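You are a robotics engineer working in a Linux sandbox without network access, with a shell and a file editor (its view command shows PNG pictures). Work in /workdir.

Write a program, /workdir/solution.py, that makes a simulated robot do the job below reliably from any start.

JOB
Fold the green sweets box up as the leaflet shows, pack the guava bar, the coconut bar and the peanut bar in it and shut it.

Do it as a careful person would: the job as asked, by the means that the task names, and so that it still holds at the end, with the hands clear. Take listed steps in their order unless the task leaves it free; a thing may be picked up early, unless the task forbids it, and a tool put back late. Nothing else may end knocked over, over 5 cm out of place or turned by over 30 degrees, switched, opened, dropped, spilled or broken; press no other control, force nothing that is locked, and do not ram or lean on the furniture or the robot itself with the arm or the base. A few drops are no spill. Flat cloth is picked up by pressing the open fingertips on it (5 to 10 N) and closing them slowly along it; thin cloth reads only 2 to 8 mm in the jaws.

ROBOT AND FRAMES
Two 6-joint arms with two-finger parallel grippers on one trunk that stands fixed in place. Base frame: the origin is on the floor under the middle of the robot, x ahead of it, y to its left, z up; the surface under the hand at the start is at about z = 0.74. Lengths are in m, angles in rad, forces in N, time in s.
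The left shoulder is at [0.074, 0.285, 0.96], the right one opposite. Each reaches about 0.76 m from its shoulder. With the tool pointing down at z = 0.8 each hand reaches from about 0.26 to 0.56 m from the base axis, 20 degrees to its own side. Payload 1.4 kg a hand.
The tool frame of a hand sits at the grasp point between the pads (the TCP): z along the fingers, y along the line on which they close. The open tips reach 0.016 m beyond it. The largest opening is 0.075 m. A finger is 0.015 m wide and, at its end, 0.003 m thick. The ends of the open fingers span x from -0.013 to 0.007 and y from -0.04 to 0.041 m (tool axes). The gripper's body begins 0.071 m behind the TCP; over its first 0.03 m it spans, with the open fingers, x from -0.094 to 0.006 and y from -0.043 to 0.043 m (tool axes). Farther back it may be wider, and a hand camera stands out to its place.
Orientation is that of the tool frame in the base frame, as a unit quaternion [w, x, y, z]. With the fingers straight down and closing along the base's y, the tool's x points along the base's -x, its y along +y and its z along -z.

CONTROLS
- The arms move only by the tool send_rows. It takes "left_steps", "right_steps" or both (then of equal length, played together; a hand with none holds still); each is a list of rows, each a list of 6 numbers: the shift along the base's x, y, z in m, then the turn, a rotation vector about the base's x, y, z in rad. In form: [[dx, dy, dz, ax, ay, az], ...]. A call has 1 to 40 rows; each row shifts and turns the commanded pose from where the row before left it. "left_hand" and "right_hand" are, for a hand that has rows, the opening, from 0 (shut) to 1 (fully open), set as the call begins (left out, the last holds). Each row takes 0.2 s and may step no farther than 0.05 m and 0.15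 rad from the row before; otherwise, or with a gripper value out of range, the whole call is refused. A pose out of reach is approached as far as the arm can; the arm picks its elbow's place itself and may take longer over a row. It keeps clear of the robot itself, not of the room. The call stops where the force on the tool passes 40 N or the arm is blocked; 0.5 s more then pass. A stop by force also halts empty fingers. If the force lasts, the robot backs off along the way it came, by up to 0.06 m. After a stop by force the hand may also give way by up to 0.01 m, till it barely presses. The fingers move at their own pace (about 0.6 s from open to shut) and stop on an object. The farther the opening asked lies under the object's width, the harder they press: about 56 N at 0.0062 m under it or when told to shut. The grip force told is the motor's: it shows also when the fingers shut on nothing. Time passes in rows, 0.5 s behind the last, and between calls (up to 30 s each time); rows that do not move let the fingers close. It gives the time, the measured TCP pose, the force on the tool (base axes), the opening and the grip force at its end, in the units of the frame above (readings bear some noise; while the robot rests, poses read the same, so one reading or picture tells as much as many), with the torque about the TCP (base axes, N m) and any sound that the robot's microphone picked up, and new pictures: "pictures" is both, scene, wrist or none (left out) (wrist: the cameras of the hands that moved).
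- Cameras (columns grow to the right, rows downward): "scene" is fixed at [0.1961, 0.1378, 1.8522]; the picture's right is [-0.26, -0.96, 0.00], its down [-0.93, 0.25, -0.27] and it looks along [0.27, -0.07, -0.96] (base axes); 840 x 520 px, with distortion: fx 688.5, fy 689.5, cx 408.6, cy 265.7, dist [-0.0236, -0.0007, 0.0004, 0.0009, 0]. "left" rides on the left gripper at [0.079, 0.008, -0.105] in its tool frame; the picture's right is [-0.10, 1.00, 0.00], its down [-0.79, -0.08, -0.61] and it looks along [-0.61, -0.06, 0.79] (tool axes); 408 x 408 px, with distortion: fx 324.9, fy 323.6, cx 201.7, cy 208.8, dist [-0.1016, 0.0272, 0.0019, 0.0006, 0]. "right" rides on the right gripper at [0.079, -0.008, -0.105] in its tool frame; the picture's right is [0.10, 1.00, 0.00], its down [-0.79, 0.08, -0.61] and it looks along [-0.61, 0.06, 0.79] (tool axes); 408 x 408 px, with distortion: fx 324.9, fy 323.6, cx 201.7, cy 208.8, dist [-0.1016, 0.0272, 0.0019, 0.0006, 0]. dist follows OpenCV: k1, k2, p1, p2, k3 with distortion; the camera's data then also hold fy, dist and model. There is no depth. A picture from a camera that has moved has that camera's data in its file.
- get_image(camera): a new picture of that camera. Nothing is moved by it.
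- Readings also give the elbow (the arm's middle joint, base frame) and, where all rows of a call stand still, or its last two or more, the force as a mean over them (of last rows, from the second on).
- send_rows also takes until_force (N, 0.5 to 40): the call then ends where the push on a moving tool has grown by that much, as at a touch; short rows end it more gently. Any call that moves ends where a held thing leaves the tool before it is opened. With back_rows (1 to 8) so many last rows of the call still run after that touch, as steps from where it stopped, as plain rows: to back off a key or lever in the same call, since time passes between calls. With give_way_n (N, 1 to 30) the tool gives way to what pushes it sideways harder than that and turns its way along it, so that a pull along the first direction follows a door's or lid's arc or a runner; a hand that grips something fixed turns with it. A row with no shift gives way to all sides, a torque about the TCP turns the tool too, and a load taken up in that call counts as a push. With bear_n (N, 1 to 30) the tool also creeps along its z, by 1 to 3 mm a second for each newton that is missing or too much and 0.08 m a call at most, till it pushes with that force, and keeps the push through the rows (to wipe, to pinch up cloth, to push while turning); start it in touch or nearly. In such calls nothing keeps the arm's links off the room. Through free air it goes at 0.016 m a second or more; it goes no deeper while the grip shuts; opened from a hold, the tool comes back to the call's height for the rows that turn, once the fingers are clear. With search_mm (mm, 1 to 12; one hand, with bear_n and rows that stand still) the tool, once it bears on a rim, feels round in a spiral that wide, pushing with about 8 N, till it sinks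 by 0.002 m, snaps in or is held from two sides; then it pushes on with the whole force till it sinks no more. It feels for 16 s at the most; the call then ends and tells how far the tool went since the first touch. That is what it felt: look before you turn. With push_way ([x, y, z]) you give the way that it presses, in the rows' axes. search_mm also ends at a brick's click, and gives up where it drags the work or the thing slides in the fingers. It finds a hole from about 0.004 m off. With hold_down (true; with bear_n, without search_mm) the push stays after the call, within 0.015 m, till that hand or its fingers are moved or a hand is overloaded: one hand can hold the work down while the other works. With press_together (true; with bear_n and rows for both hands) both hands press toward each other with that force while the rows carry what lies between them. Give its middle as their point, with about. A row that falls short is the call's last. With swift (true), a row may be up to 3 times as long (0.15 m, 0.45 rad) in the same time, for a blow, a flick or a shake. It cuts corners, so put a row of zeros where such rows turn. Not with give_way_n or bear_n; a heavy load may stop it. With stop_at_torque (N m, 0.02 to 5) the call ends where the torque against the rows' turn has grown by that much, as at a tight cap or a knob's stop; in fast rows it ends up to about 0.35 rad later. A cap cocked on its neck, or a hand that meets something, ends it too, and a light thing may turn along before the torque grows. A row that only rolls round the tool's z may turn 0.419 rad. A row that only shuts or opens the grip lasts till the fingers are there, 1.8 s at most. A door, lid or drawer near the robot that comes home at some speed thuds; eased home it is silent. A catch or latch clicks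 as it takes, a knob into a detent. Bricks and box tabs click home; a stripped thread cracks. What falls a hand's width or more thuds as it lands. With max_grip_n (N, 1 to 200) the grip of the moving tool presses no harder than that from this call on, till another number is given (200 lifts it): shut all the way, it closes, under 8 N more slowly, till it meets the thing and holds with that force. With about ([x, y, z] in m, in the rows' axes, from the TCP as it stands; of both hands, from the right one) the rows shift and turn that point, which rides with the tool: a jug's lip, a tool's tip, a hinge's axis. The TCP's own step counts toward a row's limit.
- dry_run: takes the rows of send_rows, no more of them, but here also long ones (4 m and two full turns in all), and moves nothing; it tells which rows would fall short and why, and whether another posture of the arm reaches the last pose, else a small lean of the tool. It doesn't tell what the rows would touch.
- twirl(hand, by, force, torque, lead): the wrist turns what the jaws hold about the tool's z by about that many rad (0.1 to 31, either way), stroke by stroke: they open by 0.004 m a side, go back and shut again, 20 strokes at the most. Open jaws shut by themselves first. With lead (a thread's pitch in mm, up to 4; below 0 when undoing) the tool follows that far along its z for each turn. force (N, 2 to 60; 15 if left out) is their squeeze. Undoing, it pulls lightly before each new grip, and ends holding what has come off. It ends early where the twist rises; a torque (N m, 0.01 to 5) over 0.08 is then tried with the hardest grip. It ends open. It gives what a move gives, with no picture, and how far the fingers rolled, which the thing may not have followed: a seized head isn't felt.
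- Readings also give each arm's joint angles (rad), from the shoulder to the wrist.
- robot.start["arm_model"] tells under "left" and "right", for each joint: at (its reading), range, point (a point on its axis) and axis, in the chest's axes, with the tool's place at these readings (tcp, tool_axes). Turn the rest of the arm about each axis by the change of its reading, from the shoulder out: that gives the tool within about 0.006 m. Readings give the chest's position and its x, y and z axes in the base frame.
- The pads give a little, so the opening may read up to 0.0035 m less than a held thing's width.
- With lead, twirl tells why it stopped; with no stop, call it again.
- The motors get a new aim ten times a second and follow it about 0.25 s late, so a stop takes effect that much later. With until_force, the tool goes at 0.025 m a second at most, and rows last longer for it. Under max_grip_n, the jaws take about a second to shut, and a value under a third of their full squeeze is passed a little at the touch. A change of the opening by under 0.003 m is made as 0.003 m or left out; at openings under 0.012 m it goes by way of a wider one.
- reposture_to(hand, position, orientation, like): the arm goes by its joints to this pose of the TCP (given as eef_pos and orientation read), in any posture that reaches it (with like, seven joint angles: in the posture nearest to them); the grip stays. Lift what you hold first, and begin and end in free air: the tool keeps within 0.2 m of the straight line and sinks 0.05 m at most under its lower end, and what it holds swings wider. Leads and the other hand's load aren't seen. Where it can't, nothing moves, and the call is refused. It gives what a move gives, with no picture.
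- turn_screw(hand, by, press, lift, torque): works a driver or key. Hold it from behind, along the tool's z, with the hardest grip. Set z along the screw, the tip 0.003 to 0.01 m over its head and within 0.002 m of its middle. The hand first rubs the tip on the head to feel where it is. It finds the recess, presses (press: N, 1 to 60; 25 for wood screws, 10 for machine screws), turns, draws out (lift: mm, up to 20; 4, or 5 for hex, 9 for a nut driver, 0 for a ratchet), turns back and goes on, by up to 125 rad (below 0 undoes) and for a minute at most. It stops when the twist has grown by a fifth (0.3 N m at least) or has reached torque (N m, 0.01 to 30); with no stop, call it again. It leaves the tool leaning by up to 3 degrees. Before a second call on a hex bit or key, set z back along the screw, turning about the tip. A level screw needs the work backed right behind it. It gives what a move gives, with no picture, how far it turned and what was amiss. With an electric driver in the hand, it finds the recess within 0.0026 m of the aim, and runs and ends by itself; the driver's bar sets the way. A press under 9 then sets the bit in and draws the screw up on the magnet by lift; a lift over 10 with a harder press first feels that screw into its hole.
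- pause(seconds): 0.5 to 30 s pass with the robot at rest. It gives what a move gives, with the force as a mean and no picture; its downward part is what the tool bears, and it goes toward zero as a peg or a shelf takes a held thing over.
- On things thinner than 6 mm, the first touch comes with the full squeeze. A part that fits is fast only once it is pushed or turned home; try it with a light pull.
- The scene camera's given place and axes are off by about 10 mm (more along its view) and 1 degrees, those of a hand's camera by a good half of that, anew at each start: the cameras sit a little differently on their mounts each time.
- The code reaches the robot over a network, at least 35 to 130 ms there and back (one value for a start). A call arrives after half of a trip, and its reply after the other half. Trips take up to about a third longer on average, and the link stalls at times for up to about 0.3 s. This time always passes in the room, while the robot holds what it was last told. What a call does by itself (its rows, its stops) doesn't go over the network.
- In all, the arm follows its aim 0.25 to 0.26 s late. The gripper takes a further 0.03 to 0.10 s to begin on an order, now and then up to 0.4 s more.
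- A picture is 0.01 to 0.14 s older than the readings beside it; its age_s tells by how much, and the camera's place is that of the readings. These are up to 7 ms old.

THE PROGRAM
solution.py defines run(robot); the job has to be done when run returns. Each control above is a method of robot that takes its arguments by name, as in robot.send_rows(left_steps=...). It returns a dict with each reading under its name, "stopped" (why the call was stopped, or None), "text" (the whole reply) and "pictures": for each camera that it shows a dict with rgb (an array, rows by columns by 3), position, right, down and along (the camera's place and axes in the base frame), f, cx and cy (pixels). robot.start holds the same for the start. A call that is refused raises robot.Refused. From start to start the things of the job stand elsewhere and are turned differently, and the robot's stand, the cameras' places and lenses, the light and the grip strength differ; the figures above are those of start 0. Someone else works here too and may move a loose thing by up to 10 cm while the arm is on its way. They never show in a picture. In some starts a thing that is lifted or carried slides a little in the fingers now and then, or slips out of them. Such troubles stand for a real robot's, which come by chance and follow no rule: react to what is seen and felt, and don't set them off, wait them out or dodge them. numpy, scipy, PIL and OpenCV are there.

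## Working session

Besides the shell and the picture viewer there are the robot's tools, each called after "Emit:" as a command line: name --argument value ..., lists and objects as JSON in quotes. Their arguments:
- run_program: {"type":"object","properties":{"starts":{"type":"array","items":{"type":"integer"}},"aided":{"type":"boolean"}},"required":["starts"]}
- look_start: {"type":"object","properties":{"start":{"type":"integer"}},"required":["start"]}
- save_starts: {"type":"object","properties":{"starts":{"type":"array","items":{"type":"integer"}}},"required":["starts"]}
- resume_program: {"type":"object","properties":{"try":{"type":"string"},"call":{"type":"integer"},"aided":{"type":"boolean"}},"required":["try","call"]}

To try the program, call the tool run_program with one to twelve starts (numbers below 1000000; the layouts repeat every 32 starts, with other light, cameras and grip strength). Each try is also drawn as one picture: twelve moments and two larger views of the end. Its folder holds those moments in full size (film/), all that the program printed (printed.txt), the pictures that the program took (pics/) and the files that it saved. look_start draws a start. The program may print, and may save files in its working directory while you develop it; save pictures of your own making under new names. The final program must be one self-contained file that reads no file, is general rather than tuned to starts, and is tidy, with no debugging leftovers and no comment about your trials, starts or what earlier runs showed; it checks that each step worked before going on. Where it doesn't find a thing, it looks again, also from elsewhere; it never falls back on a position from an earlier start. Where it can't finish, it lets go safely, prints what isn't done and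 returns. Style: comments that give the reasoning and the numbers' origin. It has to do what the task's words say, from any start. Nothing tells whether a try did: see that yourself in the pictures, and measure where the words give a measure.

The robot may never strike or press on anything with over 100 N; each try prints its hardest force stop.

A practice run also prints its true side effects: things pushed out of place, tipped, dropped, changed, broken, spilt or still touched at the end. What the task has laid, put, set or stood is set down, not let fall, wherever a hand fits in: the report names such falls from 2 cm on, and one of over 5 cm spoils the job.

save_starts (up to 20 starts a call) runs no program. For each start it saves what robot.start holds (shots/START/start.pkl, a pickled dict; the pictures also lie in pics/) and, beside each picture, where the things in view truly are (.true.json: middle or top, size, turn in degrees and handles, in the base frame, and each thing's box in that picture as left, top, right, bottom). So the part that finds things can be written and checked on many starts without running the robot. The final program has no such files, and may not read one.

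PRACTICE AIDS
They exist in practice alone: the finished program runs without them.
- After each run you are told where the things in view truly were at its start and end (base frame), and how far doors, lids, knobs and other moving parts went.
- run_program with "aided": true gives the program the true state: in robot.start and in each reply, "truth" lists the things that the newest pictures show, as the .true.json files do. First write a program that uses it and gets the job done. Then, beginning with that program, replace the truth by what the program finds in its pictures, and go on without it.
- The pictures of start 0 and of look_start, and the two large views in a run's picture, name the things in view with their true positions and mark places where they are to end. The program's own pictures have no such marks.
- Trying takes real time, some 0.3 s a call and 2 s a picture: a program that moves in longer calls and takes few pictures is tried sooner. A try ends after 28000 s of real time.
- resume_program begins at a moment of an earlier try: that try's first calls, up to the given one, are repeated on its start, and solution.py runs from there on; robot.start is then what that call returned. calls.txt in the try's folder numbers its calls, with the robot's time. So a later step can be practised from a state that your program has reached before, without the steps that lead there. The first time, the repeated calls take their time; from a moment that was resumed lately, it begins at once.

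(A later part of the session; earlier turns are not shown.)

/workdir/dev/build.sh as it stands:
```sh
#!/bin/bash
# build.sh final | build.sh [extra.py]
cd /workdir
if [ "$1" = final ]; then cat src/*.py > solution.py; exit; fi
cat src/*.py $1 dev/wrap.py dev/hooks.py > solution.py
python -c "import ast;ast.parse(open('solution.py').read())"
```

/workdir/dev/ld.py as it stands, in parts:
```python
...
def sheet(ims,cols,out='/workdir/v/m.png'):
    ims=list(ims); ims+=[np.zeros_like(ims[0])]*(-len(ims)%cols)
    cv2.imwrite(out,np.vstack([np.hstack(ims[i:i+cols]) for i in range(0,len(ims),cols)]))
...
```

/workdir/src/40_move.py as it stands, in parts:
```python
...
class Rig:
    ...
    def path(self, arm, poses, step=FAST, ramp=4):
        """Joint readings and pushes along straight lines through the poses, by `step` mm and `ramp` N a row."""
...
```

Emit:
run_program --starts '[222,217,212,203]' --aided true

```text
start 222: the program ran to its end; ended at 221 s after 66 calls; force stops 0; side effects: none; picture: runs/090_start222/film.png
truly, at the start (base frame, m): green sweets box middle [0.432, 0.004, 0.741], turned -106.0 degrees; guava bar middle [0.456, 0.324, 0.748], turned 105.0 degrees; green sweets box inside top [0.436, 0.003, 0.743], turned -106.0 degrees; coconut bar middle [0.39, -0.431, 0.748], turned -174.0 degrees; peanut bar middle [0.607, 0.174, 0.748], turned -13.0 degrees; green sweets box right front ear middle [0.32, -0.073, 0.741], turned to -0.0 degrees (shut 90.0, open 0.0); green sweets box left front ear middle [0.378, 0.129, 0.741], turned to -0.0 degrees (shut 90.0, open 0.0); green sweets box right wall top middle [0.391, -0.14, 0.741], turned to 0.0 degrees (shut 90.0, open 0.0); green sweets box right inner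 wall middle [0.382, -0.173, 0.741], turned to 0.0 degrees (shut 90.0, open 0.0); green sweets box right outer wall middle [0.401, -0.107, 0.741], turned to -0.0 degrees (shut 90.0, open 0.0); green sweets box left wall top middle [0.474, 0.148, 0.741], turned to 0.0 degrees (shut 90.0, open 0.0); green sweets box left inner wall middle [0.483, 0.181, 0.741], turned to 0.0 degrees (shut 90.0, open 0.0); green sweets box left outer wall middle [0.464, 0.114, 0.741], turned to -0.0 degrees (shut 90.0, open 0.0); green sweets box front wall middle [0.348, 0.028, 0.741], turned to 0.0 degrees (shut 90.0, open 0.0); green sweets box right back ear middle [0.487, -0.121, 0.741], turned to 0.0 degrees (shut 90.0, open 0.0); green sweets box left back ear middle [0.545, 0.081, 0.741], turned to 0.0 degrees (shut 90.0, open 0.0)
truly, at the end (base frame, m): green sweets box middle [0.394, 0.012, 0.742], turned -179.0 degrees; guava bar middle [0.456, 0.324, 0.748], turned 105.0 degrees; green sweets box inside top [0.394, 0.008, 0.743], turned -179.0 degrees; coconut bar middle [0.39, -0.431, 0.748], turned -174.0 degrees; peanut bar middle [0.386, 0.45, 0.748], turned -1.0 degrees; green sweets box tuck flap middle [0.397, -0.245, 0.742], turned to 0.1 degrees (shut 90.0, open 0.0); green sweets box right lid wing middle [0.301, -0.164, 0.742], turned to 0.2 degrees (shut 90.0, open 0.0); green sweets box lid middle [0.396, -0.162, 0.742], turned to 0.0 degrees (shut 90.0, open 0.0); green sweets box left lid wing middle [0.491, -0.161, 0.742], turned to 0.2 degrees (shut 90.0, open 0.0); green sweets box right front ear middle [0.288, 0.098, 0.742], turned to 0.1 degrees (shut 90.0, open 0.0); green sweets box front wall middle [0.393, 0.1, 0.742], turned to -0.0 degrees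 (shut 90.0, open 0.0); green sweets box right back ear middle [0.29, -0.076, 0.742], turned to 0.2 degrees (shut 90.0, open 0.0); green sweets box back wall middle [0.395, -0.076, 0.742], turned to -0.0 degrees (shut 90.0, open 0.0); green sweets box left front ear middle [0.498, 0.1, 0.742], turned to 0.2 degrees (shut 90.0, open 0.0)
truly, parts that move: green sweets box right front ear turns from 90 (shut) to 0 (open) degrees: -0 at the start, -0 to 0.1 on the way, 0.1 at the end; green sweets box left front ear turns from 90 (shut) to 0 (open) degrees: -0 at the start, -0 to 0.2 on the way, 0.2 at the end; green sweets box right wall top turns from 90 (shut) to 0 (open) degrees: 0 at the start, 0 to 0 on the way, -0 at the end; green sweets box right inner wall turns from 90 (shut) to 0 (open) degrees: 0 at the start, 0 to 0 on the way, -0 at the end; green sweets box right outer wall turns from 90 (shut) to 0 (open) degrees: -0 at the start, -0.1 to -0 on the way, -0.1 at the end; green sweets box left wall top turns from 90 (shut) to 0 (open) degrees: 0 at the start, 0 to 0 on the way, 0 at the end; green sweets box left inner wall turns from 90 (shut) to 0 (open) degrees: 0 at the start, 0 to 0 on the way, -0 at the end; green sweets box left outer wall turns from 90 (shut) to 0 (open) degrees: -0 at the start, -0 to -0 on the way, 0 at the end
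troubles 0 | The box is folded, packed and shut.

start 217: the program ran to its end; ended at 215 s after 66 calls; force stops 0; side effects: none; picture: runs/090_start217/film.png
truly, at the start (base frame, m): green sweets box middle [0.466, -0.078, 0.741], turned 154.0 degrees; guava bar middle [0.493, 0.378, 0.748], turned -41.0 degrees; green sweets box inside top [0.464, -0.082, 0.743], turned 154.0 degrees; coconut bar middle [0.6, -0.365, 0.748], turned -114.0 degrees; peanut bar middle [0.471, 0.245, 0.748], turned 170.0 degrees; green sweets box right lid wing middle [0.303, -0.193, 0.741], turned to 0.0 degrees (shut 90.0, open 0.0); green sweets box right back ear middle [0.334, -0.109, 0.741], turned to 0.0 degrees (shut 90.0, open 0.0); green sweets box lid middle [0.389, -0.235, 0.741], turned to -0.0 degrees (shut 90.0, open 0.0); green sweets box back wall middle [0.427, -0.157, 0.741], turned to -0.0 degrees (shut 90.0, open 0.0); green sweets box tuck flap middle [0.352, -0.309, 0.741], turned to -0.0 degrees (shut 90.0, open 0.0); green sweets box right outer wall middle [0.363, -0.027, 0.741], turned to -0.0 degrees (shut 90.0, open 0.0); green sweets box right wall top middle [0.332, -0.012, 0.741], turned to -0.0 degrees (shut 90.0, open 0.0); green sweets box left lid wing middle [0.474, -0.277, 0.741], turned to 0.0 degrees (shut 90.0, open 0.0); green sweets box left back ear middle [0.522, -0.203, 0.741], turned to 0.0 degrees (shut 90.0, open 0.0); green sweets box right inner wall middle [0.301, 0.003, 0.741], turned to -0.0 degrees (shut 90.0, open 0.0); green sweets box right front ear middle [0.411, 0.046, 0.741], turned to -0.0 degrees (shut 90.0, open 0.0)
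truly, at the end (base frame, m): green sweets box middle [0.373, 0.019, 0.742], turned -180.0 degrees; guava bar middle [0.493, 0.378, 0.748], turned -41.0 degrees; green sweets box inside top [0.373, 0.015, 0.743], turned -180.0 degrees; coconut bar middle [0.6, -0.365, 0.748], turned -114.0 degrees; peanut bar middle [0.382, 0.475, 0.748], turned 180.0 degrees; green sweets box tuck flap middle [0.373, -0.238, 0.742], turned to 0.1 degrees (shut 90.0, open 0.0); green sweets box right lid wing middle [0.278, -0.156, 0.742], turned to 0.4 degrees (shut 90.0, open 0.0); green sweets box lid middle [0.373, -0.155, 0.742], turned to 0.0 degrees (shut 90.0, open 0.0); green sweets box right front ear middle [0.268, 0.106, 0.742], turned to 0.1 degrees (shut 90.0, open 0.0); green sweets box front wall middle [0.373, 0.107, 0.742], turned to -0.0 degrees (shut 90.0, open 0.0); green sweets box left lid wing middle [0.468, -0.156, 0.742], turned to 0.4 degrees (shut 90.0, open 0.0); green sweets box right back ear middle [0.268, -0.068, 0.742], turned to 0.6 degrees (shut 90.0, open 0.0); green sweets box left front ear middle [0.478, 0.106, 0.742], turned to 0.1 degrees (shut 90.0, open 0.0); green sweets box back wall middle [0.373, -0.069, 0.742], turned to -0.0 degrees (shut 90.0, open 0.0)
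truly, parts that move: green sweets box right lid wing turns from 90 (shut) to 0 (open) degrees: 0 at the start, 0 to 0.4 on the way, 0.4 at the end; green sweets box right back ear turns from 90 (shut) to 0 (open) degrees: 0 at the start, 0 to 0.6 on the way, 0.6 at the end; green sweets box lid turns from 90 (shut) to 0 (open) degrees: -0 at the start, -0 to -0 on the way, 0 at the end; green sweets box back wall turns from 90 (shut) to 0 (open) degrees: -0 at the start, -0 to -0 on the way, -0 at the end; green sweets box tuck flap turns from 90 (shut) to 0 (open) degrees: -0 at the start, -0 to 0.1 on the way, 0.1 at the end; green sweets box right outer wall turns from 90 (shut) to 0 (open) degrees: -0 at the start, -0.2 to -0 on the way, -0.2 at the end; green sweets box right wall top turns from 90 (shut) to 0 (open) degrees: -0 at the start, -0 to -0 on the way, -0 at the end; green sweets box left lid wing turns from 90 (shut) to 0 (open) degrees: 0 at the start, 0 to 0.4 on the way, 0.4 at the end
troubles 0 | The box is folded, packed and shut.

start 212: the program ran to its end; ended at 231 s after 84 calls; force stops 0; side effects: none; picture: runs/090_start212/film.png
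truly, at the start (base frame, m): green sweets box middle [0.443, -0.073, 0.741], turned -145.0 degrees; guava bar middle [0.396, 0.278, 0.748], turned 142.0 degrees; green sweets box inside top [0.445, -0.077, 0.743], turned -145.0 degrees; coconut bar middle [0.444, -0.359, 0.748], turned 152.0 degrees; peanut bar middle [0.647, 0.157, 0.748], turned -88.0 degrees; green sweets box front wall middle [0.393, -0.002, 0.741], turned to 0.0 degrees (shut 90.0, open 0.0); green sweets box left front ear middle [0.479, 0.058, 0.741], turned to -0.0 degrees (shut 90.0, open 0.0); green sweets box right inner wall middle [0.292, -0.179, 0.741], turned to 0.0 degrees (shut 90.0, open 0.0); green sweets box right wall top middle [0.32, -0.159, 0.741], turned to 0.0 degrees (shut 90.0, open 0.0); green sweets box right front ear middle [0.307, -0.063, 0.741], turned to -0.0 degrees (shut 90.0, open 0.0); green sweets box right outer wall middle [0.349, -0.139, 0.741], turned to -0.0 degrees (shut 90.0, open 0.0); green sweets box right back ear middle [0.407, -0.204, 0.741], turned to 0.0 degrees (shut 90.0, open 0.0); green sweets box left outer wall middle [0.537, -0.007, 0.741], turned to -0.0 degrees (shut 90.0, open 0.0); green sweets box right lid wing middle [0.465, -0.271, 0.741], turned to 0.0 degrees (shut 90.0, open 0.0); green sweets box back wall middle [0.494, -0.146, 0.741], turned to -0.0 degrees (shut 90.0, open 0.0); green sweets box left wall top middle [0.566, 0.013, 0.741], turned to 0.0 degrees (shut 90.0, open 0.0)
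truly, at the end (base frame, m): green sweets box middle [0.389, 0.013, 0.742], turned -180.0 degrees; guava bar middle [0.369, 0.316, 0.748], turned -180.0 degrees; green sweets box inside top [0.389, 0.009, 0.743], turned -180.0 degrees; coconut bar middle [0.366, -0.423, 0.748], turned 180.0 degrees; peanut bar middle [0.647, 0.157, 0.748], turned -88.0 degrees; green sweets box tuck flap middle [0.389, -0.244, 0.742], turned to 0.4 degrees (shut 90.0, open 0.0); green sweets box right lid wing middle [0.294, -0.162, 0.742], turned to 0.2 degrees (shut 90.0, open 0.0); green sweets box lid middle [0.389, -0.161, 0.742], turned to 0.0 degrees (shut 90.0, open 0.0); green sweets box right front ear middle [0.284, 0.1, 0.742], turned to 0.1 degrees (shut 90.0, open 0.0); green sweets box left lid wing middle [0.484, -0.161, 0.742], turned to 0.3 degrees (shut 90.0, open 0.0); green sweets box front wall middle [0.389, 0.101, 0.742], turned to -0.0 degrees (shut 90.0, open 0.0); green sweets box right back ear middle [0.284, -0.074, 0.742], turned to 0.2 degrees (shut 90.0, open 0.0); green sweets box back wall middle [0.389, -0.075, 0.741], turned to 0.0 degrees (shut 90.0, open 0.0); green sweets box left front ear middle [0.494, 0.1, 0.742], turned to 0.1 degrees (shut 90.0, open 0.0)
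truly, parts that move: green sweets box front wall turns from 90 (shut) to 0 (open) degrees: 0 at the start, 0 to 0 on the way, -0 at the end; green sweets box left front ear turns from 90 (shut) to 0 (open) degrees: -0 at the start, -0 to 0.1 on the way, 0.1 at the end; green sweets box right inner wall turns from 90 (shut) to 0 (open) degrees: 0 at the start, 0 to 0 on the way, 0 at the end; green sweets box right wall top turns from 90 (shut) to 0 (open) degrees: 0 at the start, 0 to 0 on the way, 0 at the end; green sweets box right front ear turns from 90 (shut) to 0 (open) degrees: -0 at the start, -0 to 0.1 on the way, 0.1 at the end; green sweets box right outer wall turns from 90 (shut) to 0 (open) degrees: -0 at the start, -0 to -0 on the way, 0 at the end; green sweets box right back ear turns from 90 (shut) to 0 (open) degrees: 0 at the start, 0 to 0.2 on the way, 0.2 at the end; green sweets box left outer wall turns from 90 (shut) to 0 (open) degrees: -0 at the start, -0 to -0 on the way, 0 at the end
troubles 0 | The box is folded, packed and shut.

start 203: the program ran to its end; ended at 267 s after 87 calls; force stops 0; side effects: none; picture: runs/090_start203/film.png
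truly, at the start (base frame, m): green sweets box middle [0.488, -0.057, 0.741], turned -48.0 degrees; guava bar middle [0.657, 0.295, 0.748], turned -75.0 degrees; green sweets box inside top [0.491, -0.055, 0.743], turned -48.0 degrees; coconut bar middle [0.39, -0.316, 0.748], turned 95.0 degrees; peanut bar middle [0.467, 0.297, 0.748], turned -136.0 degrees; green sweets box left inner wall middle [0.364, 0.078, 0.741], turned to 0.0 degrees (shut 90.0, open 0.0); green sweets box left front ear middle [0.353, -0.039, 0.741], turned to -0.0 degrees (shut 90.0, open 0.0); green sweets box left wall top middle [0.387, 0.053, 0.741], turned to 0.0 degrees (shut 90.0, open 0.0); green sweets box front wall middle [0.423, -0.117, 0.741], turned to 0.0 degrees (shut 90.0, open 0.0); green sweets box left outer wall middle [0.41, 0.027, 0.741], turned to -0.0 degrees (shut 90.0, open 0.0); green sweets box left back ear middle [0.481, 0.078, 0.741], turned to 0.0 degrees (shut 90.0, open 0.0); green sweets box right front ear middle [0.495, -0.193, 0.741], turned to -0.0 degrees (shut 90.0, open 0.0); green sweets box left lid wing middle [0.552, 0.131, 0.741], turned to 0.0 degrees (shut 90.0, open 0.0); green sweets box right outer wall middle [0.565, -0.142, 0.741], turned to -0.0 degrees (shut 90.0, open 0.0); green sweets box back wall middle [0.553, 0.002, 0.741], turned to -0.0 degrees (shut 90.0, open 0.0); green sweets box right wall top middle [0.589, -0.168, 0.741], turned to 0.0 degrees (shut 90.0, open 0.0)
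truly, at the end (base frame, m): green sweets box middle [0.388, 0.019, 0.742], turned -175.0 degrees; guava bar middle [0.657, 0.295, 0.748], turned -75.0 degrees; green sweets box inside top [0.389, 0.015, 0.743], turned -175.0 degrees; coconut bar middle [0.384, -0.42, 0.748], turned -180.0 degrees; peanut bar middle [0.423, 0.358, 0.748], turned -131.0 degrees; green sweets box tuck flap middle [0.412, -0.237, 0.742], turned to 0.1 degrees (shut 90.0, open 0.0); green sweets box right lid wing middle [0.309, -0.163, 0.742], turned to 0.2 degrees (shut 90.0, open 0.0); green sweets box lid middle [0.404, -0.154, 0.741], turned to 0.0 degrees (shut 90.0, open 0.0); green sweets box front wall middle [0.38, 0.107, 0.742], turned to 0.0 degrees (shut 90.0, open 0.0); green sweets box right front ear middle [0.276, 0.096, 0.742], turned to 0.1 degrees (shut 90.0, open 0.0); green sweets box left lid wing middle [0.499, -0.146, 0.742], turned to 0.5 degrees (shut 90.0, open 0.0); green sweets box right back ear middle [0.292, -0.077, 0.742], turned to 0.1 degrees (shut 90.0, open 0.0); green sweets box left front ear middle [0.485, 0.115, 0.742], turned to 0.1 degrees (shut 90.0, open 0.0); green sweets box back wall middle [0.396, -0.069, 0.742], turned to -0.1 degrees (shut 90.0, open 0.0)
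truly, parts that move: green sweets box left inner wall turns from 90 (shut) to 0 (open) degrees: 0 at the start, 0 to 0 on the way, -0 at the end; green sweets box left front ear turns from 90 (shut) to 0 (open) degrees: -0 at the start, -0.1 to 0.1 on the way, 0.1 at the end; green sweets box left wall top turns from 90 (shut) to 0 (open) degrees: 0 at the start, 0 to 0.5 on the way, 0.4 at the end; green sweets box front wall turns from 90 (shut) to 0 (open) degrees: 0 at the start, 0 to 0 on the way, 0 at the end; green sweets box left outer wall turns from 90 (shut) to 0 (open) degrees: -0 at the start, -0 to 0.1 on the way, 0.1 at the end; green sweets box left back ear turns from 90 (shut) to 0 (open) degrees: 0 at the start, 0 to 0.3 on the way, 0.3 at the end; green sweets box right front ear turns from 90 (shut) to 0 (open) degrees: -0 at the start, -0 to 0.1 on the way, 0.1 at the end; green sweets box left lid wing turns from 90 (shut) to 0 (open) degrees: 0 at the start, 0 to 0.5 on the way, 0.5 at the end
troubles 1 | The box is folded, packed and shut.
```

```bash
cd /workdir; dev/build.sh final; awk 'length>120' solution.py | wc -l; diff solution.py bak/final_089.py; cp solution.py bak/final_091.py; cp -r src bak/src_091
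```

```text
0
1331,1340d1330
< def comes_down(job, arm, goal, heights, opening):
<     """Whether the hand is free to come down to this pose from 60 mm over it, with 30 mm of reach to spare.
< 
<     A far bar may lie 10 mm beyond where it is seen, and an arm that is stretched straight reads unsteadily.
<     """
<     above, spare = shifted(goal, z=60), 30 * unit((goal[0] - arm.points[0]) * (1, 1, 0))
<     return (all(job.allows(arm, step, heights, opening) for step in (goal, above))
<             and arm.solve(shifted(above, *spare)[:2], give=8) is not None)
< 
< 
1350c1340
<                 if comes_down(job, arm, grip(spot, lean), heights, OPEN):
---
>                 if all(job.allows(arm, grip(spot, lean, height), heights, OPEN) for height in (0, 60)):
1372c1362,1363
<     axes = next((axes for axes in turns if comes_down(job, arm, pose(bar.place + UP * 8, axes), heights, 0)), None)
---
>     axes = next((axes for axes in turns if all(job.allows(arm, pose(bar.place + UP * height, axes), heights, 0)
>                                                for height in (8, 60))), None)
```

Emit:
run_program --starts '[235,244,249,254]'

```text
start 235: the program ran to its end; ended at 1153 s after 537 calls; force stops 0; side effects: none; picture: runs/091_start235/film.png
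truly, at the start (base frame, m): green sweets box middle [0.488, -0.058, 0.741], turned -48.0 degrees; guava bar middle [0.657, 0.295, 0.748], turned -75.0 degrees; green sweets box inside top [0.491, -0.055, 0.743], turned -48.0 degrees; coconut bar middle [0.389, -0.316, 0.748], turned 95.0 degrees; peanut bar middle [0.467, 0.297, 0.748], turned -136.0 degrees; green sweets box left inner wall middle [0.364, 0.078, 0.741], turned to 0.0 degrees (shut 90.0, open 0.0); green sweets box left front ear middle [0.353, -0.039, 0.741], turned to -0.0 degrees (shut 90.0, open 0.0); green sweets box left wall top middle [0.387, 0.053, 0.741], turned to 0.0 degrees (shut 90.0, open 0.0); green sweets box front wall middle [0.423, -0.117, 0.741], turned to 0.0 degrees (shut 90.0, open 0.0); green sweets box left back ear middle [0.481, 0.078, 0.741], turned to 0.0 degrees (shut 90.0, open 0.0); green sweets box left outer wall middle [0.41, 0.027, 0.741], turned to -0.0 degrees (shut 90.0, open 0.0); green sweets box left lid wing middle [0.553, 0.131, 0.741], turned to 0.0 degrees (shut 90.0, open 0.0); green sweets box right front ear middle [0.495, -0.194, 0.741], turned to -0.0 degrees (shut 90.0, open 0.0); green sweets box back wall middle [0.553, 0.002, 0.741], turned to -0.0 degrees (shut 90.0, open 0.0); green sweets box right outer wall middle [0.565, -0.142, 0.741], turned to -0.0 degrees (shut 90.0, open 0.0); green sweets box lid middle [0.617, 0.06, 0.741], turned to -0.0 degrees (shut 90.0, open 0.0)
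truly, at the end (base frame, m): green sweets box middle [0.416, -0.016, 0.741], turned -91.0 degrees; green sweets box left wall top middle [0.418, 0.064, 0.805], turned to 80.4 degrees (shut 90.0, open 0.0); green sweets box right wall top middle [0.414, -0.096, 0.805], turned to 81.2 degrees (shut 90.0, open 0.0); green sweets box left outer wall middle [0.418, 0.068, 0.773], turned to 89.6 degrees (shut 90.0, open 0.0); green sweets box left lid wing middle [0.419, 0.057, 0.779], turned to 89.1 degrees (shut 90.0, open 0.0); green sweets box right outer wall middle [0.414, -0.099, 0.773], turned to 89.6 degrees (shut 90.0, open 0.0); green sweets box left inner wall middle [0.418, 0.061, 0.775], turned to 98.8 degrees (shut 90.0, open 0.0); green sweets box right lid wing middle [0.415, -0.088, 0.779], turned to 89.1 degrees (shut 90.0, open 0.0); green sweets box right inner wall middle [0.414, -0.092, 0.775], turned to 98.1 degrees (shut 90.0, open 0.0); green sweets box lid middle [0.417, -0.016, 0.802], turned to 91.2 degrees (shut 90.0, open 0.0); green sweets box front wall middle [0.359, -0.014, 0.773], turned to 89.3 degrees (shut 90.0, open 0.0); green sweets box tuck flap middle [0.362, -0.014, 0.772], turned to 88.4 degrees (shut 90.0, open 0.0); green sweets box back wall middle [0.472, -0.017, 0.773], turned to 91.0 degrees (shut 90.0, open 0.0)
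truly, parts that move: green sweets box left inner wall turns from 90 (shut) to 0 (open) degrees: 0 at the start, 0 to 108.9 on the way, 98.8 at the end; green sweets box left front ear turns from 90 (shut) to 0 (open) degrees: -0 at the start, -43.1 to 172 on the way, 89.5 at the end; green sweets box left wall top turns from 90 (shut) to 0 (open) degrees: 0 at the start, 0 to 99.2 on the way, 80.4 at the end; green sweets box front wall turns from 90 (shut) to 0 (open) degrees: 0 at the start, 0 to 152.2 on the way, 89.3 at the end; green sweets box left back ear turns from 90 (shut) to 0 (open) degrees: 0 at the start, -18.3 to 164 on the way, 89.5 at the end; green sweets box left outer wall turns from 90 (shut) to 0 (open) degrees: -0 at the start, -0.1 to 90.4 on the way, 89.6 at the end; green sweets box left lid wing turns from 90 (shut) to 0 (open) degrees: 0 at the start, 0 to 166.1 on the way, 89.1 at the end; green sweets box right front ear turns from 90 (shut) to 0 (open) degrees: -0 at the start, -43.1 to 172 on the way, 89.5 at the end
The box is folded, packed and shut.

start 244: the program ran to its end; ended at 1141 s after 567 calls; force stops 0; side effects: none; picture: runs/091_start244/film.png
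truly, at the start (base frame, m): green sweets box middle [0.443, -0.073, 0.741], turned -145.0 degrees; guava bar middle [0.396, 0.278, 0.748], turned 142.0 degrees; green sweets box inside top [0.445, -0.077, 0.743], turned -145.0 degrees; coconut bar middle [0.444, -0.359, 0.748], turned 152.0 degrees; peanut bar middle [0.647, 0.157, 0.748], turned -88.0 degrees; green sweets box right wall top middle [0.32, -0.159, 0.741], turned to 0.0 degrees (shut 90.0, open 0.0); green sweets box right outer wall middle [0.349, -0.139, 0.741], turned to -0.0 degrees (shut 90.0, open 0.0); green sweets box right front ear middle [0.307, -0.063, 0.741], turned to -0.0 degrees (shut 90.0, open 0.0); green sweets box right inner wall middle [0.292, -0.179, 0.741], turned to 0.0 degrees (shut 90.0, open 0.0); green sweets box right back ear middle [0.407, -0.204, 0.741], turned to 0.0 degrees (shut 90.0, open 0.0); green sweets box front wall middle [0.393, -0.002, 0.741], turned to 0.0 degrees (shut 90.0, open 0.0); green sweets box left front ear middle [0.479, 0.058, 0.741], turned to -0.0 degrees (shut 90.0, open 0.0); green sweets box back wall middle [0.494, -0.146, 0.741], turned to -0.0 degrees (shut 90.0, open 0.0); green sweets box right lid wing middle [0.465, -0.271, 0.741], turned to 0.0 degrees (shut 90.0, open 0.0); green sweets box left outer wall middle [0.537, -0.007, 0.741], turned to -0.0 degrees (shut 90.0, open 0.0); green sweets box lid middle [0.543, -0.216, 0.741], turned to -0.0 degrees (shut 90.0, open 0.0)
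truly, at the end (base frame, m): green sweets box right wall top middle [0.404, -0.102, 0.805], turned to 80.7 degrees (shut 90.0, open 0.0); green sweets box left wall top middle [0.418, 0.058, 0.805], turned to 80.7 degrees (shut 90.0, open 0.0); green sweets box right outer wall middle [0.404, -0.105, 0.773], turned to 89.6 degrees (shut 90.0, open 0.0); green sweets box right lid wing middle [0.406, -0.094, 0.779], turned to 89.1 degrees (shut 90.0, open 0.0); green sweets box right inner wall middle [0.405, -0.098, 0.775], turned to 98.6 degrees (shut 90.0, open 0.0); green sweets box left outer wall middle [0.419, 0.061, 0.773], turned to 89.6 degrees (shut 90.0, open 0.0); green sweets box left lid wing middle [0.419, 0.05, 0.779], turned to 89.1 degrees (shut 90.0, open 0.0); green sweets box left inner wall middle [0.418, 0.054, 0.775], turned to 98.5 degrees (shut 90.0, open 0.0); green sweets box lid middle [0.412, -0.022, 0.802], turned to 91.4 degrees (shut 90.0, open 0.0); green sweets box front wall middle [0.355, -0.017, 0.773], turned to 89.3 degrees (shut 90.0, open 0.0); green sweets box tuck flap middle [0.358, -0.018, 0.772], turned to 88.2 degrees (shut 90.0, open 0.0); green sweets box back wall middle [0.467, -0.027, 0.773], turned to 91.0 degrees (shut 90.0, open 0.0)
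truly, parts that move: green sweets box right wall top turns from 90 (shut) to 0 (open) degrees: 0 at the start, -0.3 to 99.1 on the way, 80.7 at the end; green sweets box right outer wall turns from 90 (shut) to 0 (open) degrees: -0 at the start, -0.5 to 90.5 on the way, 89.6 at the end; green sweets box right front ear turns from 90 (shut) to 0 (open) degrees: -0 at the start, -32.7 to 172 on the way, 89.5 at the end; green sweets box right inner wall turns from 90 (shut) to 0 (open) degrees: 0 at the start, -0.2 to 111.2 on the way, 98.6 at the end; green sweets box right back ear turns from 90 (shut) to 0 (open) degrees: 0 at the start, -20.3 to 161.8 on the way, 89.5 at the end; green sweets box front wall turns from 90 (shut) to 0 (open) degrees: 0 at the start, 0 to 149.6 on the way, 89.3 at the end; green sweets box left front ear turns from 90 (shut) to 0 (open) degrees: -0 at the start, -32.7 to 171.7 on the way, 89.5 at the end; green sweets box back wall turns from 90 (shut) to 0 (open) degrees: -0 at the start, -0.1 to 145.4 on the way, 91 at the end
Trouble on the way to pack the peanut bar: a hand could not get where it was sent.
The box is folded, packed and shut.

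start 249: the program ran to its end; ended at 1094 s after 527 calls; force stops 0; side effects: none; picture: runs/091_start249/film.png
truly, at the start (base frame, m): green sweets box middle [0.466, -0.078, 0.741], turned 154.0 degrees; guava bar middle [0.493, 0.378, 0.748], turned -41.0 degrees; green sweets box inside top [0.464, -0.082, 0.743], turned 154.0 degrees; coconut bar middle [0.6, -0.365, 0.748], turned -114.0 degrees; peanut bar middle [0.471, 0.245, 0.748], turned 170.0 degrees; green sweets box right lid wing middle [0.303, -0.193, 0.741], turned to 0.0 degrees (shut 90.0, open 0.0); green sweets box right back ear middle [0.334, -0.109, 0.741], turned to 0.0 degrees (shut 90.0, open 0.0); green sweets box lid middle [0.389, -0.235, 0.741], turned to -0.0 degrees (shut 90.0, open 0.0); green sweets box back wall middle [0.427, -0.157, 0.741], turned to -0.0 degrees (shut 90.0, open 0.0); green sweets box tuck flap middle [0.352, -0.309, 0.741], turned to -0.0 degrees (shut 90.0, open 0.0); green sweets box right front ear middle [0.411, 0.046, 0.741], turned to -0.0 degrees (shut 90.0, open 0.0); green sweets box right outer wall middle [0.363, -0.027, 0.741], turned to -0.0 degrees (shut 90.0, open 0.0); green sweets box left lid wing middle [0.474, -0.277, 0.741], turned to 0.0 degrees (shut 90.0, open 0.0); green sweets box right wall top middle [0.332, -0.012, 0.741], turned to -0.0 degrees (shut 90.0, open 0.0); green sweets box right inner wall middle [0.301, 0.003, 0.741], turned to -0.0 degrees (shut 90.0, open 0.0); green sweets box left back ear middle [0.522, -0.203, 0.741], turned to 0.0 degrees (shut 90.0, open 0.0)
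truly, at the end (base frame, m): green sweets box middle [0.393, -0.02, 0.741], turned -91.0 degrees; green sweets box left wall top middle [0.394, 0.061, 0.805], turned to 80.6 degrees (shut 90.0, open 0.0); green sweets box right wall top middle [0.392, -0.1, 0.805], turned to 80.7 degrees (shut 90.0, open 0.0); green sweets box left outer wall middle [0.394, 0.064, 0.773], turned to 89.6 degrees (shut 90.0, open 0.0); green sweets box left lid wing middle [0.395, 0.053, 0.779], turned to 89.1 degrees (shut 90.0, open 0.0); green sweets box right outer wall middle [0.392, -0.103, 0.773], turned to 89.6 degrees (shut 90.0, open 0.0); green sweets box left inner wall middle [0.394, 0.057, 0.775], turned to 98.7 degrees (shut 90.0, open 0.0); green sweets box right lid wing middle [0.393, -0.092, 0.779], turned to 89.3 degrees (shut 90.0, open 0.0); green sweets box right inner wall middle [0.392, -0.096, 0.775], turned to 98.6 degrees (shut 90.0, open 0.0); green sweets box lid middle [0.393, -0.02, 0.802], turned to 91.2 degrees (shut 90.0, open 0.0); green sweets box front wall middle [0.336, -0.019, 0.773], turned to 89.2 degrees (shut 90.0, open 0.0); green sweets box tuck flap middle [0.339, -0.019, 0.772], turned to 88.4 degrees (shut 90.0, open 0.0); green sweets box back wall middle [0.449, -0.02, 0.773], turned to 91.2 degrees (shut 90.0, open 0.0)
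truly, parts that move: green sweets box right lid wing turns from 90 (shut) to 0 (open) degrees: 0 at the start, -0.9 to 168.1 on the way, 89.3 at the end; green sweets box right back ear turns from 90 (shut) to 0 (open) degrees: 0 at the start, -23 to 161.7 on the way, 89.5 at the end; green sweets box lid turns from 90 (shut) to 0 (open) degrees: -0 at the start, -15.1 to 91.2 on the way, 91.2 at the end; green sweets box back wall turns from 90 (shut) to 0 (open) degrees: -0 at the start, -0.1 to 146.4 on the way, 91.2 at the end; green sweets box tuck flap turns from 90 (shut) to 0 (open) degrees: -0 at the start, -0 to 133.4 on the way, 88.4 at the end; green sweets box right front ear turns from 90 (shut) to 0 (open) degrees: -0 at the start, -32.9 to 172 on the way, 89.5 at the end; green sweets box right outer wall turns from 90 (shut) to 0 (open) degrees: -0 at the start, -1.1 to 90.5 on the way, 89.6 at the end; green sweets box left lid wing turns from 90 (shut) to 0 (open) degrees: 0 at the start, 0 to 165.9 on the way, 89.1 at the end
The box is folded, packed and shut.

start 254: the program ran to its end; ended at 1040 s after 504 calls; force stops 0; side effects: none; picture: runs/091_start254/film.png
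truly, at the start (base frame, m): green sweets box middle [0.432, 0.004, 0.741], turned -106.0 degrees; guava bar middle [0.456, 0.324, 0.748], turned 105.0 degrees; green sweets box inside top [0.436, 0.003, 0.743], turned -106.0 degrees; coconut bar middle [0.39, -0.431, 0.748], turned -174.0 degrees; peanut bar middle [0.607, 0.174, 0.748], turned -13.0 degrees; green sweets box right front ear middle [0.32, -0.073, 0.741], turned to -0.0 degrees (shut 90.0, open 0.0); green sweets box right wall top middle [0.391, -0.14, 0.741], turned to 0.0 degrees (shut 90.0, open 0.0); green sweets box right outer wall middle [0.401, -0.107, 0.741], turned to -0.0 degrees (shut 90.0, open 0.0); green sweets box right inner wall middle [0.382, -0.173, 0.741], turned to 0.0 degrees (shut 90.0, open 0.0); green sweets box front wall middle [0.348, 0.028, 0.741], turned to 0.0 degrees (shut 90.0, open 0.0); green sweets box right back ear middle [0.487, -0.121, 0.741], turned to 0.0 degrees (shut 90.0, open 0.0); green sweets box back wall middle [0.517, -0.02, 0.741], turned to -0.0 degrees (shut 90.0, open 0.0); green sweets box left front ear middle [0.378, 0.129, 0.741], turned to -0.0 degrees (shut 90.0, open 0.0); green sweets box right lid wing middle [0.574, -0.136, 0.741], turned to 0.0 degrees (shut 90.0, open 0.0); green sweets box left outer wall middle [0.464, 0.114, 0.741], turned to -0.0 degrees (shut 90.0, open 0.0); green sweets box lid middle [0.6, -0.044, 0.741], turned to -0.0 degrees (shut 90.0, open 0.0)
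truly, at the end (base frame, m): green sweets box middle [0.416, -0.017, 0.741], turned -92.0 degrees; green sweets box left wall top middle [0.42, 0.064, 0.805], turned to 81.2 degrees (shut 90.0, open 0.0); green sweets box right wall top middle [0.413, -0.097, 0.805], turned to 80.7 degrees (shut 90.0, open 0.0); green sweets box left outer wall middle [0.42, 0.067, 0.773], turned to 89.6 degrees (shut 90.0, open 0.0); green sweets box right outer wall middle [0.413, -0.1, 0.773], turned to 89.6 degrees (shut 90.0, open 0.0); green sweets box left lid wing middle [0.42, 0.056, 0.779], turned to 89.4 degrees (shut 90.0, open 0.0); green sweets box right lid wing middle [0.415, -0.089, 0.779], turned to 89.1 degrees (shut 90.0, open 0.0); green sweets box left inner wall middle [0.42, 0.06, 0.775], turned to 98.1 degrees (shut 90.0, open 0.0); green sweets box right inner wall middle [0.413, -0.093, 0.775], turned to 98.6 degrees (shut 90.0, open 0.0); green sweets box lid middle [0.417, -0.017, 0.802], turned to 91.3 degrees (shut 90.0, open 0.0); green sweets box front wall middle [0.36, -0.014, 0.773], turned to 89.2 degrees (shut 90.0, open 0.0); green sweets box tuck flap middle [0.363, -0.014, 0.772], turned to 88.3 degrees (shut 90.0, open 0.0); green sweets box back wall middle [0.472, -0.019, 0.773], turned to 91.1 degrees (shut 90.0, open 0.0)
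truly, parts that move: green sweets box right front ear turns from 90 (shut) to 0 (open) degrees: -0 at the start, -31.5 to 172 on the way, 89.5 at the end; green sweets box right wall top turns from 90 (shut) to 0 (open) degrees: 0 at the start, -0.2 to 98.7 on the way, 80.7 at the end; green sweets box right outer wall turns from 90 (shut) to 0 (open) degrees: -0 at the start, -0.1 to 90.4 on the way, 89.6 at the end; green sweets box right inner wall turns from 90 (shut) to 0 (open) degrees: 0 at the start, -0.1 to 111.3 on the way, 98.6 at the end; green sweets box front wall turns from 90 (shut) to 0 (open) degrees: 0 at the start, 0 to 149.3 on the way, 89.2 at the end; green sweets box right back ear turns from 90 (shut) to 0 (open) degrees: 0 at the start, -23.4 to 158.1 on the way, 89.5 at the end; green sweets box back wall turns from 90 (shut) to 0 (open) degrees: -0 at the start, -0.1 to 146.5 on the way, 91.1 at the end; green sweets box left front ear turns from 90 (shut) to 0 (open) degrees: -0 at the start, -31.5 to 172 on the way, 89.5 at the end
Trouble on the way to move the peanut bar aside: the peanut bar is not where it was.
The box is folded, packed and shut.
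```

```bash
cd /workdir; cat > dev/inside.py <<'E'
import cv2,glob,os,sys,json,numpy as np
def best(d):
    """The late hand picture of the box that shows the most red and yellow wrapper."""
    fs=sorted(glob.glob(d+'/pics/*_left.png')+glob.glob(d+'/pics/*_right.png'))[-34:]; out=[]
    for f in fs:
        j=json.load(open(f[:-3]+'json')); im=cv2.imread(f); h=cv2.cvtColor(im,cv2.COLOR_BGR2HSV)
        green=((h[...,0]>45)&(h[...,0]<90)&(h[...,1]>70)).astype(np.uint8)
        near=cv2.morphologyEx(green,cv2.MORPH_CLOSE,np.ones((61,61)))>0
        yel=((h[...,0]>15)&(h[...,0]<32)&(h[...,1]>170)&near).sum(); red=(((h[...,0]<6)|(h[...,0]>172))&(h[...,1]>150)&near).sum()
        out.append((min(yel,3*red)+.05*yel,f))
    return max(out)[1]
ims=[]
for d in sys.argv[1:]:
    f=best(d); im=cv2.resize(cv2.imread(f),(300,300)); cv2.putText(im,d[-3:]+' '+os.path.basename(f)[:5],(3,20),0,.6,(0,0,255),2); ims.append(im)
ims+=[np.zeros_like(ims[0])]*(-len(ims)%4)
cv2.imwrite('v/inside.png',np.vstack([np.hstack(ims[i:i+4]) for i in range(0,len(ims),4)]))
E
python dev/inside.py runs/091_start* runs/089_start21[2-9]; dev/x <<'E'
ims=[]
for d,lo,hi in (('runs/091_start254/pics/',19,60),('runs/091_start244/pics/',385,470)):
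    fs=[f for f in sorted(os.listdir(d)) if f.endswith('left.png')]
    only=[f for f in fs if not os.path.exists(d+f.replace('left','right')) and lo<int(f[:3])<hi]
    for f in only[:4] if lo<100 else only[-11:]:
        j=json.load(open(d+f.replace('png','json')))
        print(f,np.round(np.array(j['position'])*1000),np.round(j['along'],2),j['age_s'])
        im=cv2.resize(cv2.imread(d+f),(260,260)); cv2.putText(im,d[14:17]+' '+f[:3],(3,20),0,.7,(0,0,255),2); ims.append(im)
sheet(ims,5)
E
```

```text
020_left.png [482. 202. 868.] [ 0.9 -0.3 -0.3] 0.039
026_left.png [484. 206. 831.] [ 0.9 -0.3 -0.3] 0.022
041_left.png [253. 468. 880.] [ 1.  -0.1 -0.3] 0.031
391_left.png [274.  22. 888.] [ 0.9 -0.2 -0.3] 0.027
434_left.png [599. 246. 909.] [ 0.3 -0.7 -0.6] 0.027
447_left.png [ 439.   87. 1080.] [ 0.6  0.4 -0.7] 0.046
467_left.png [536. 101. 921.] [ 0.1  0.6 -0.8] 0.036
```

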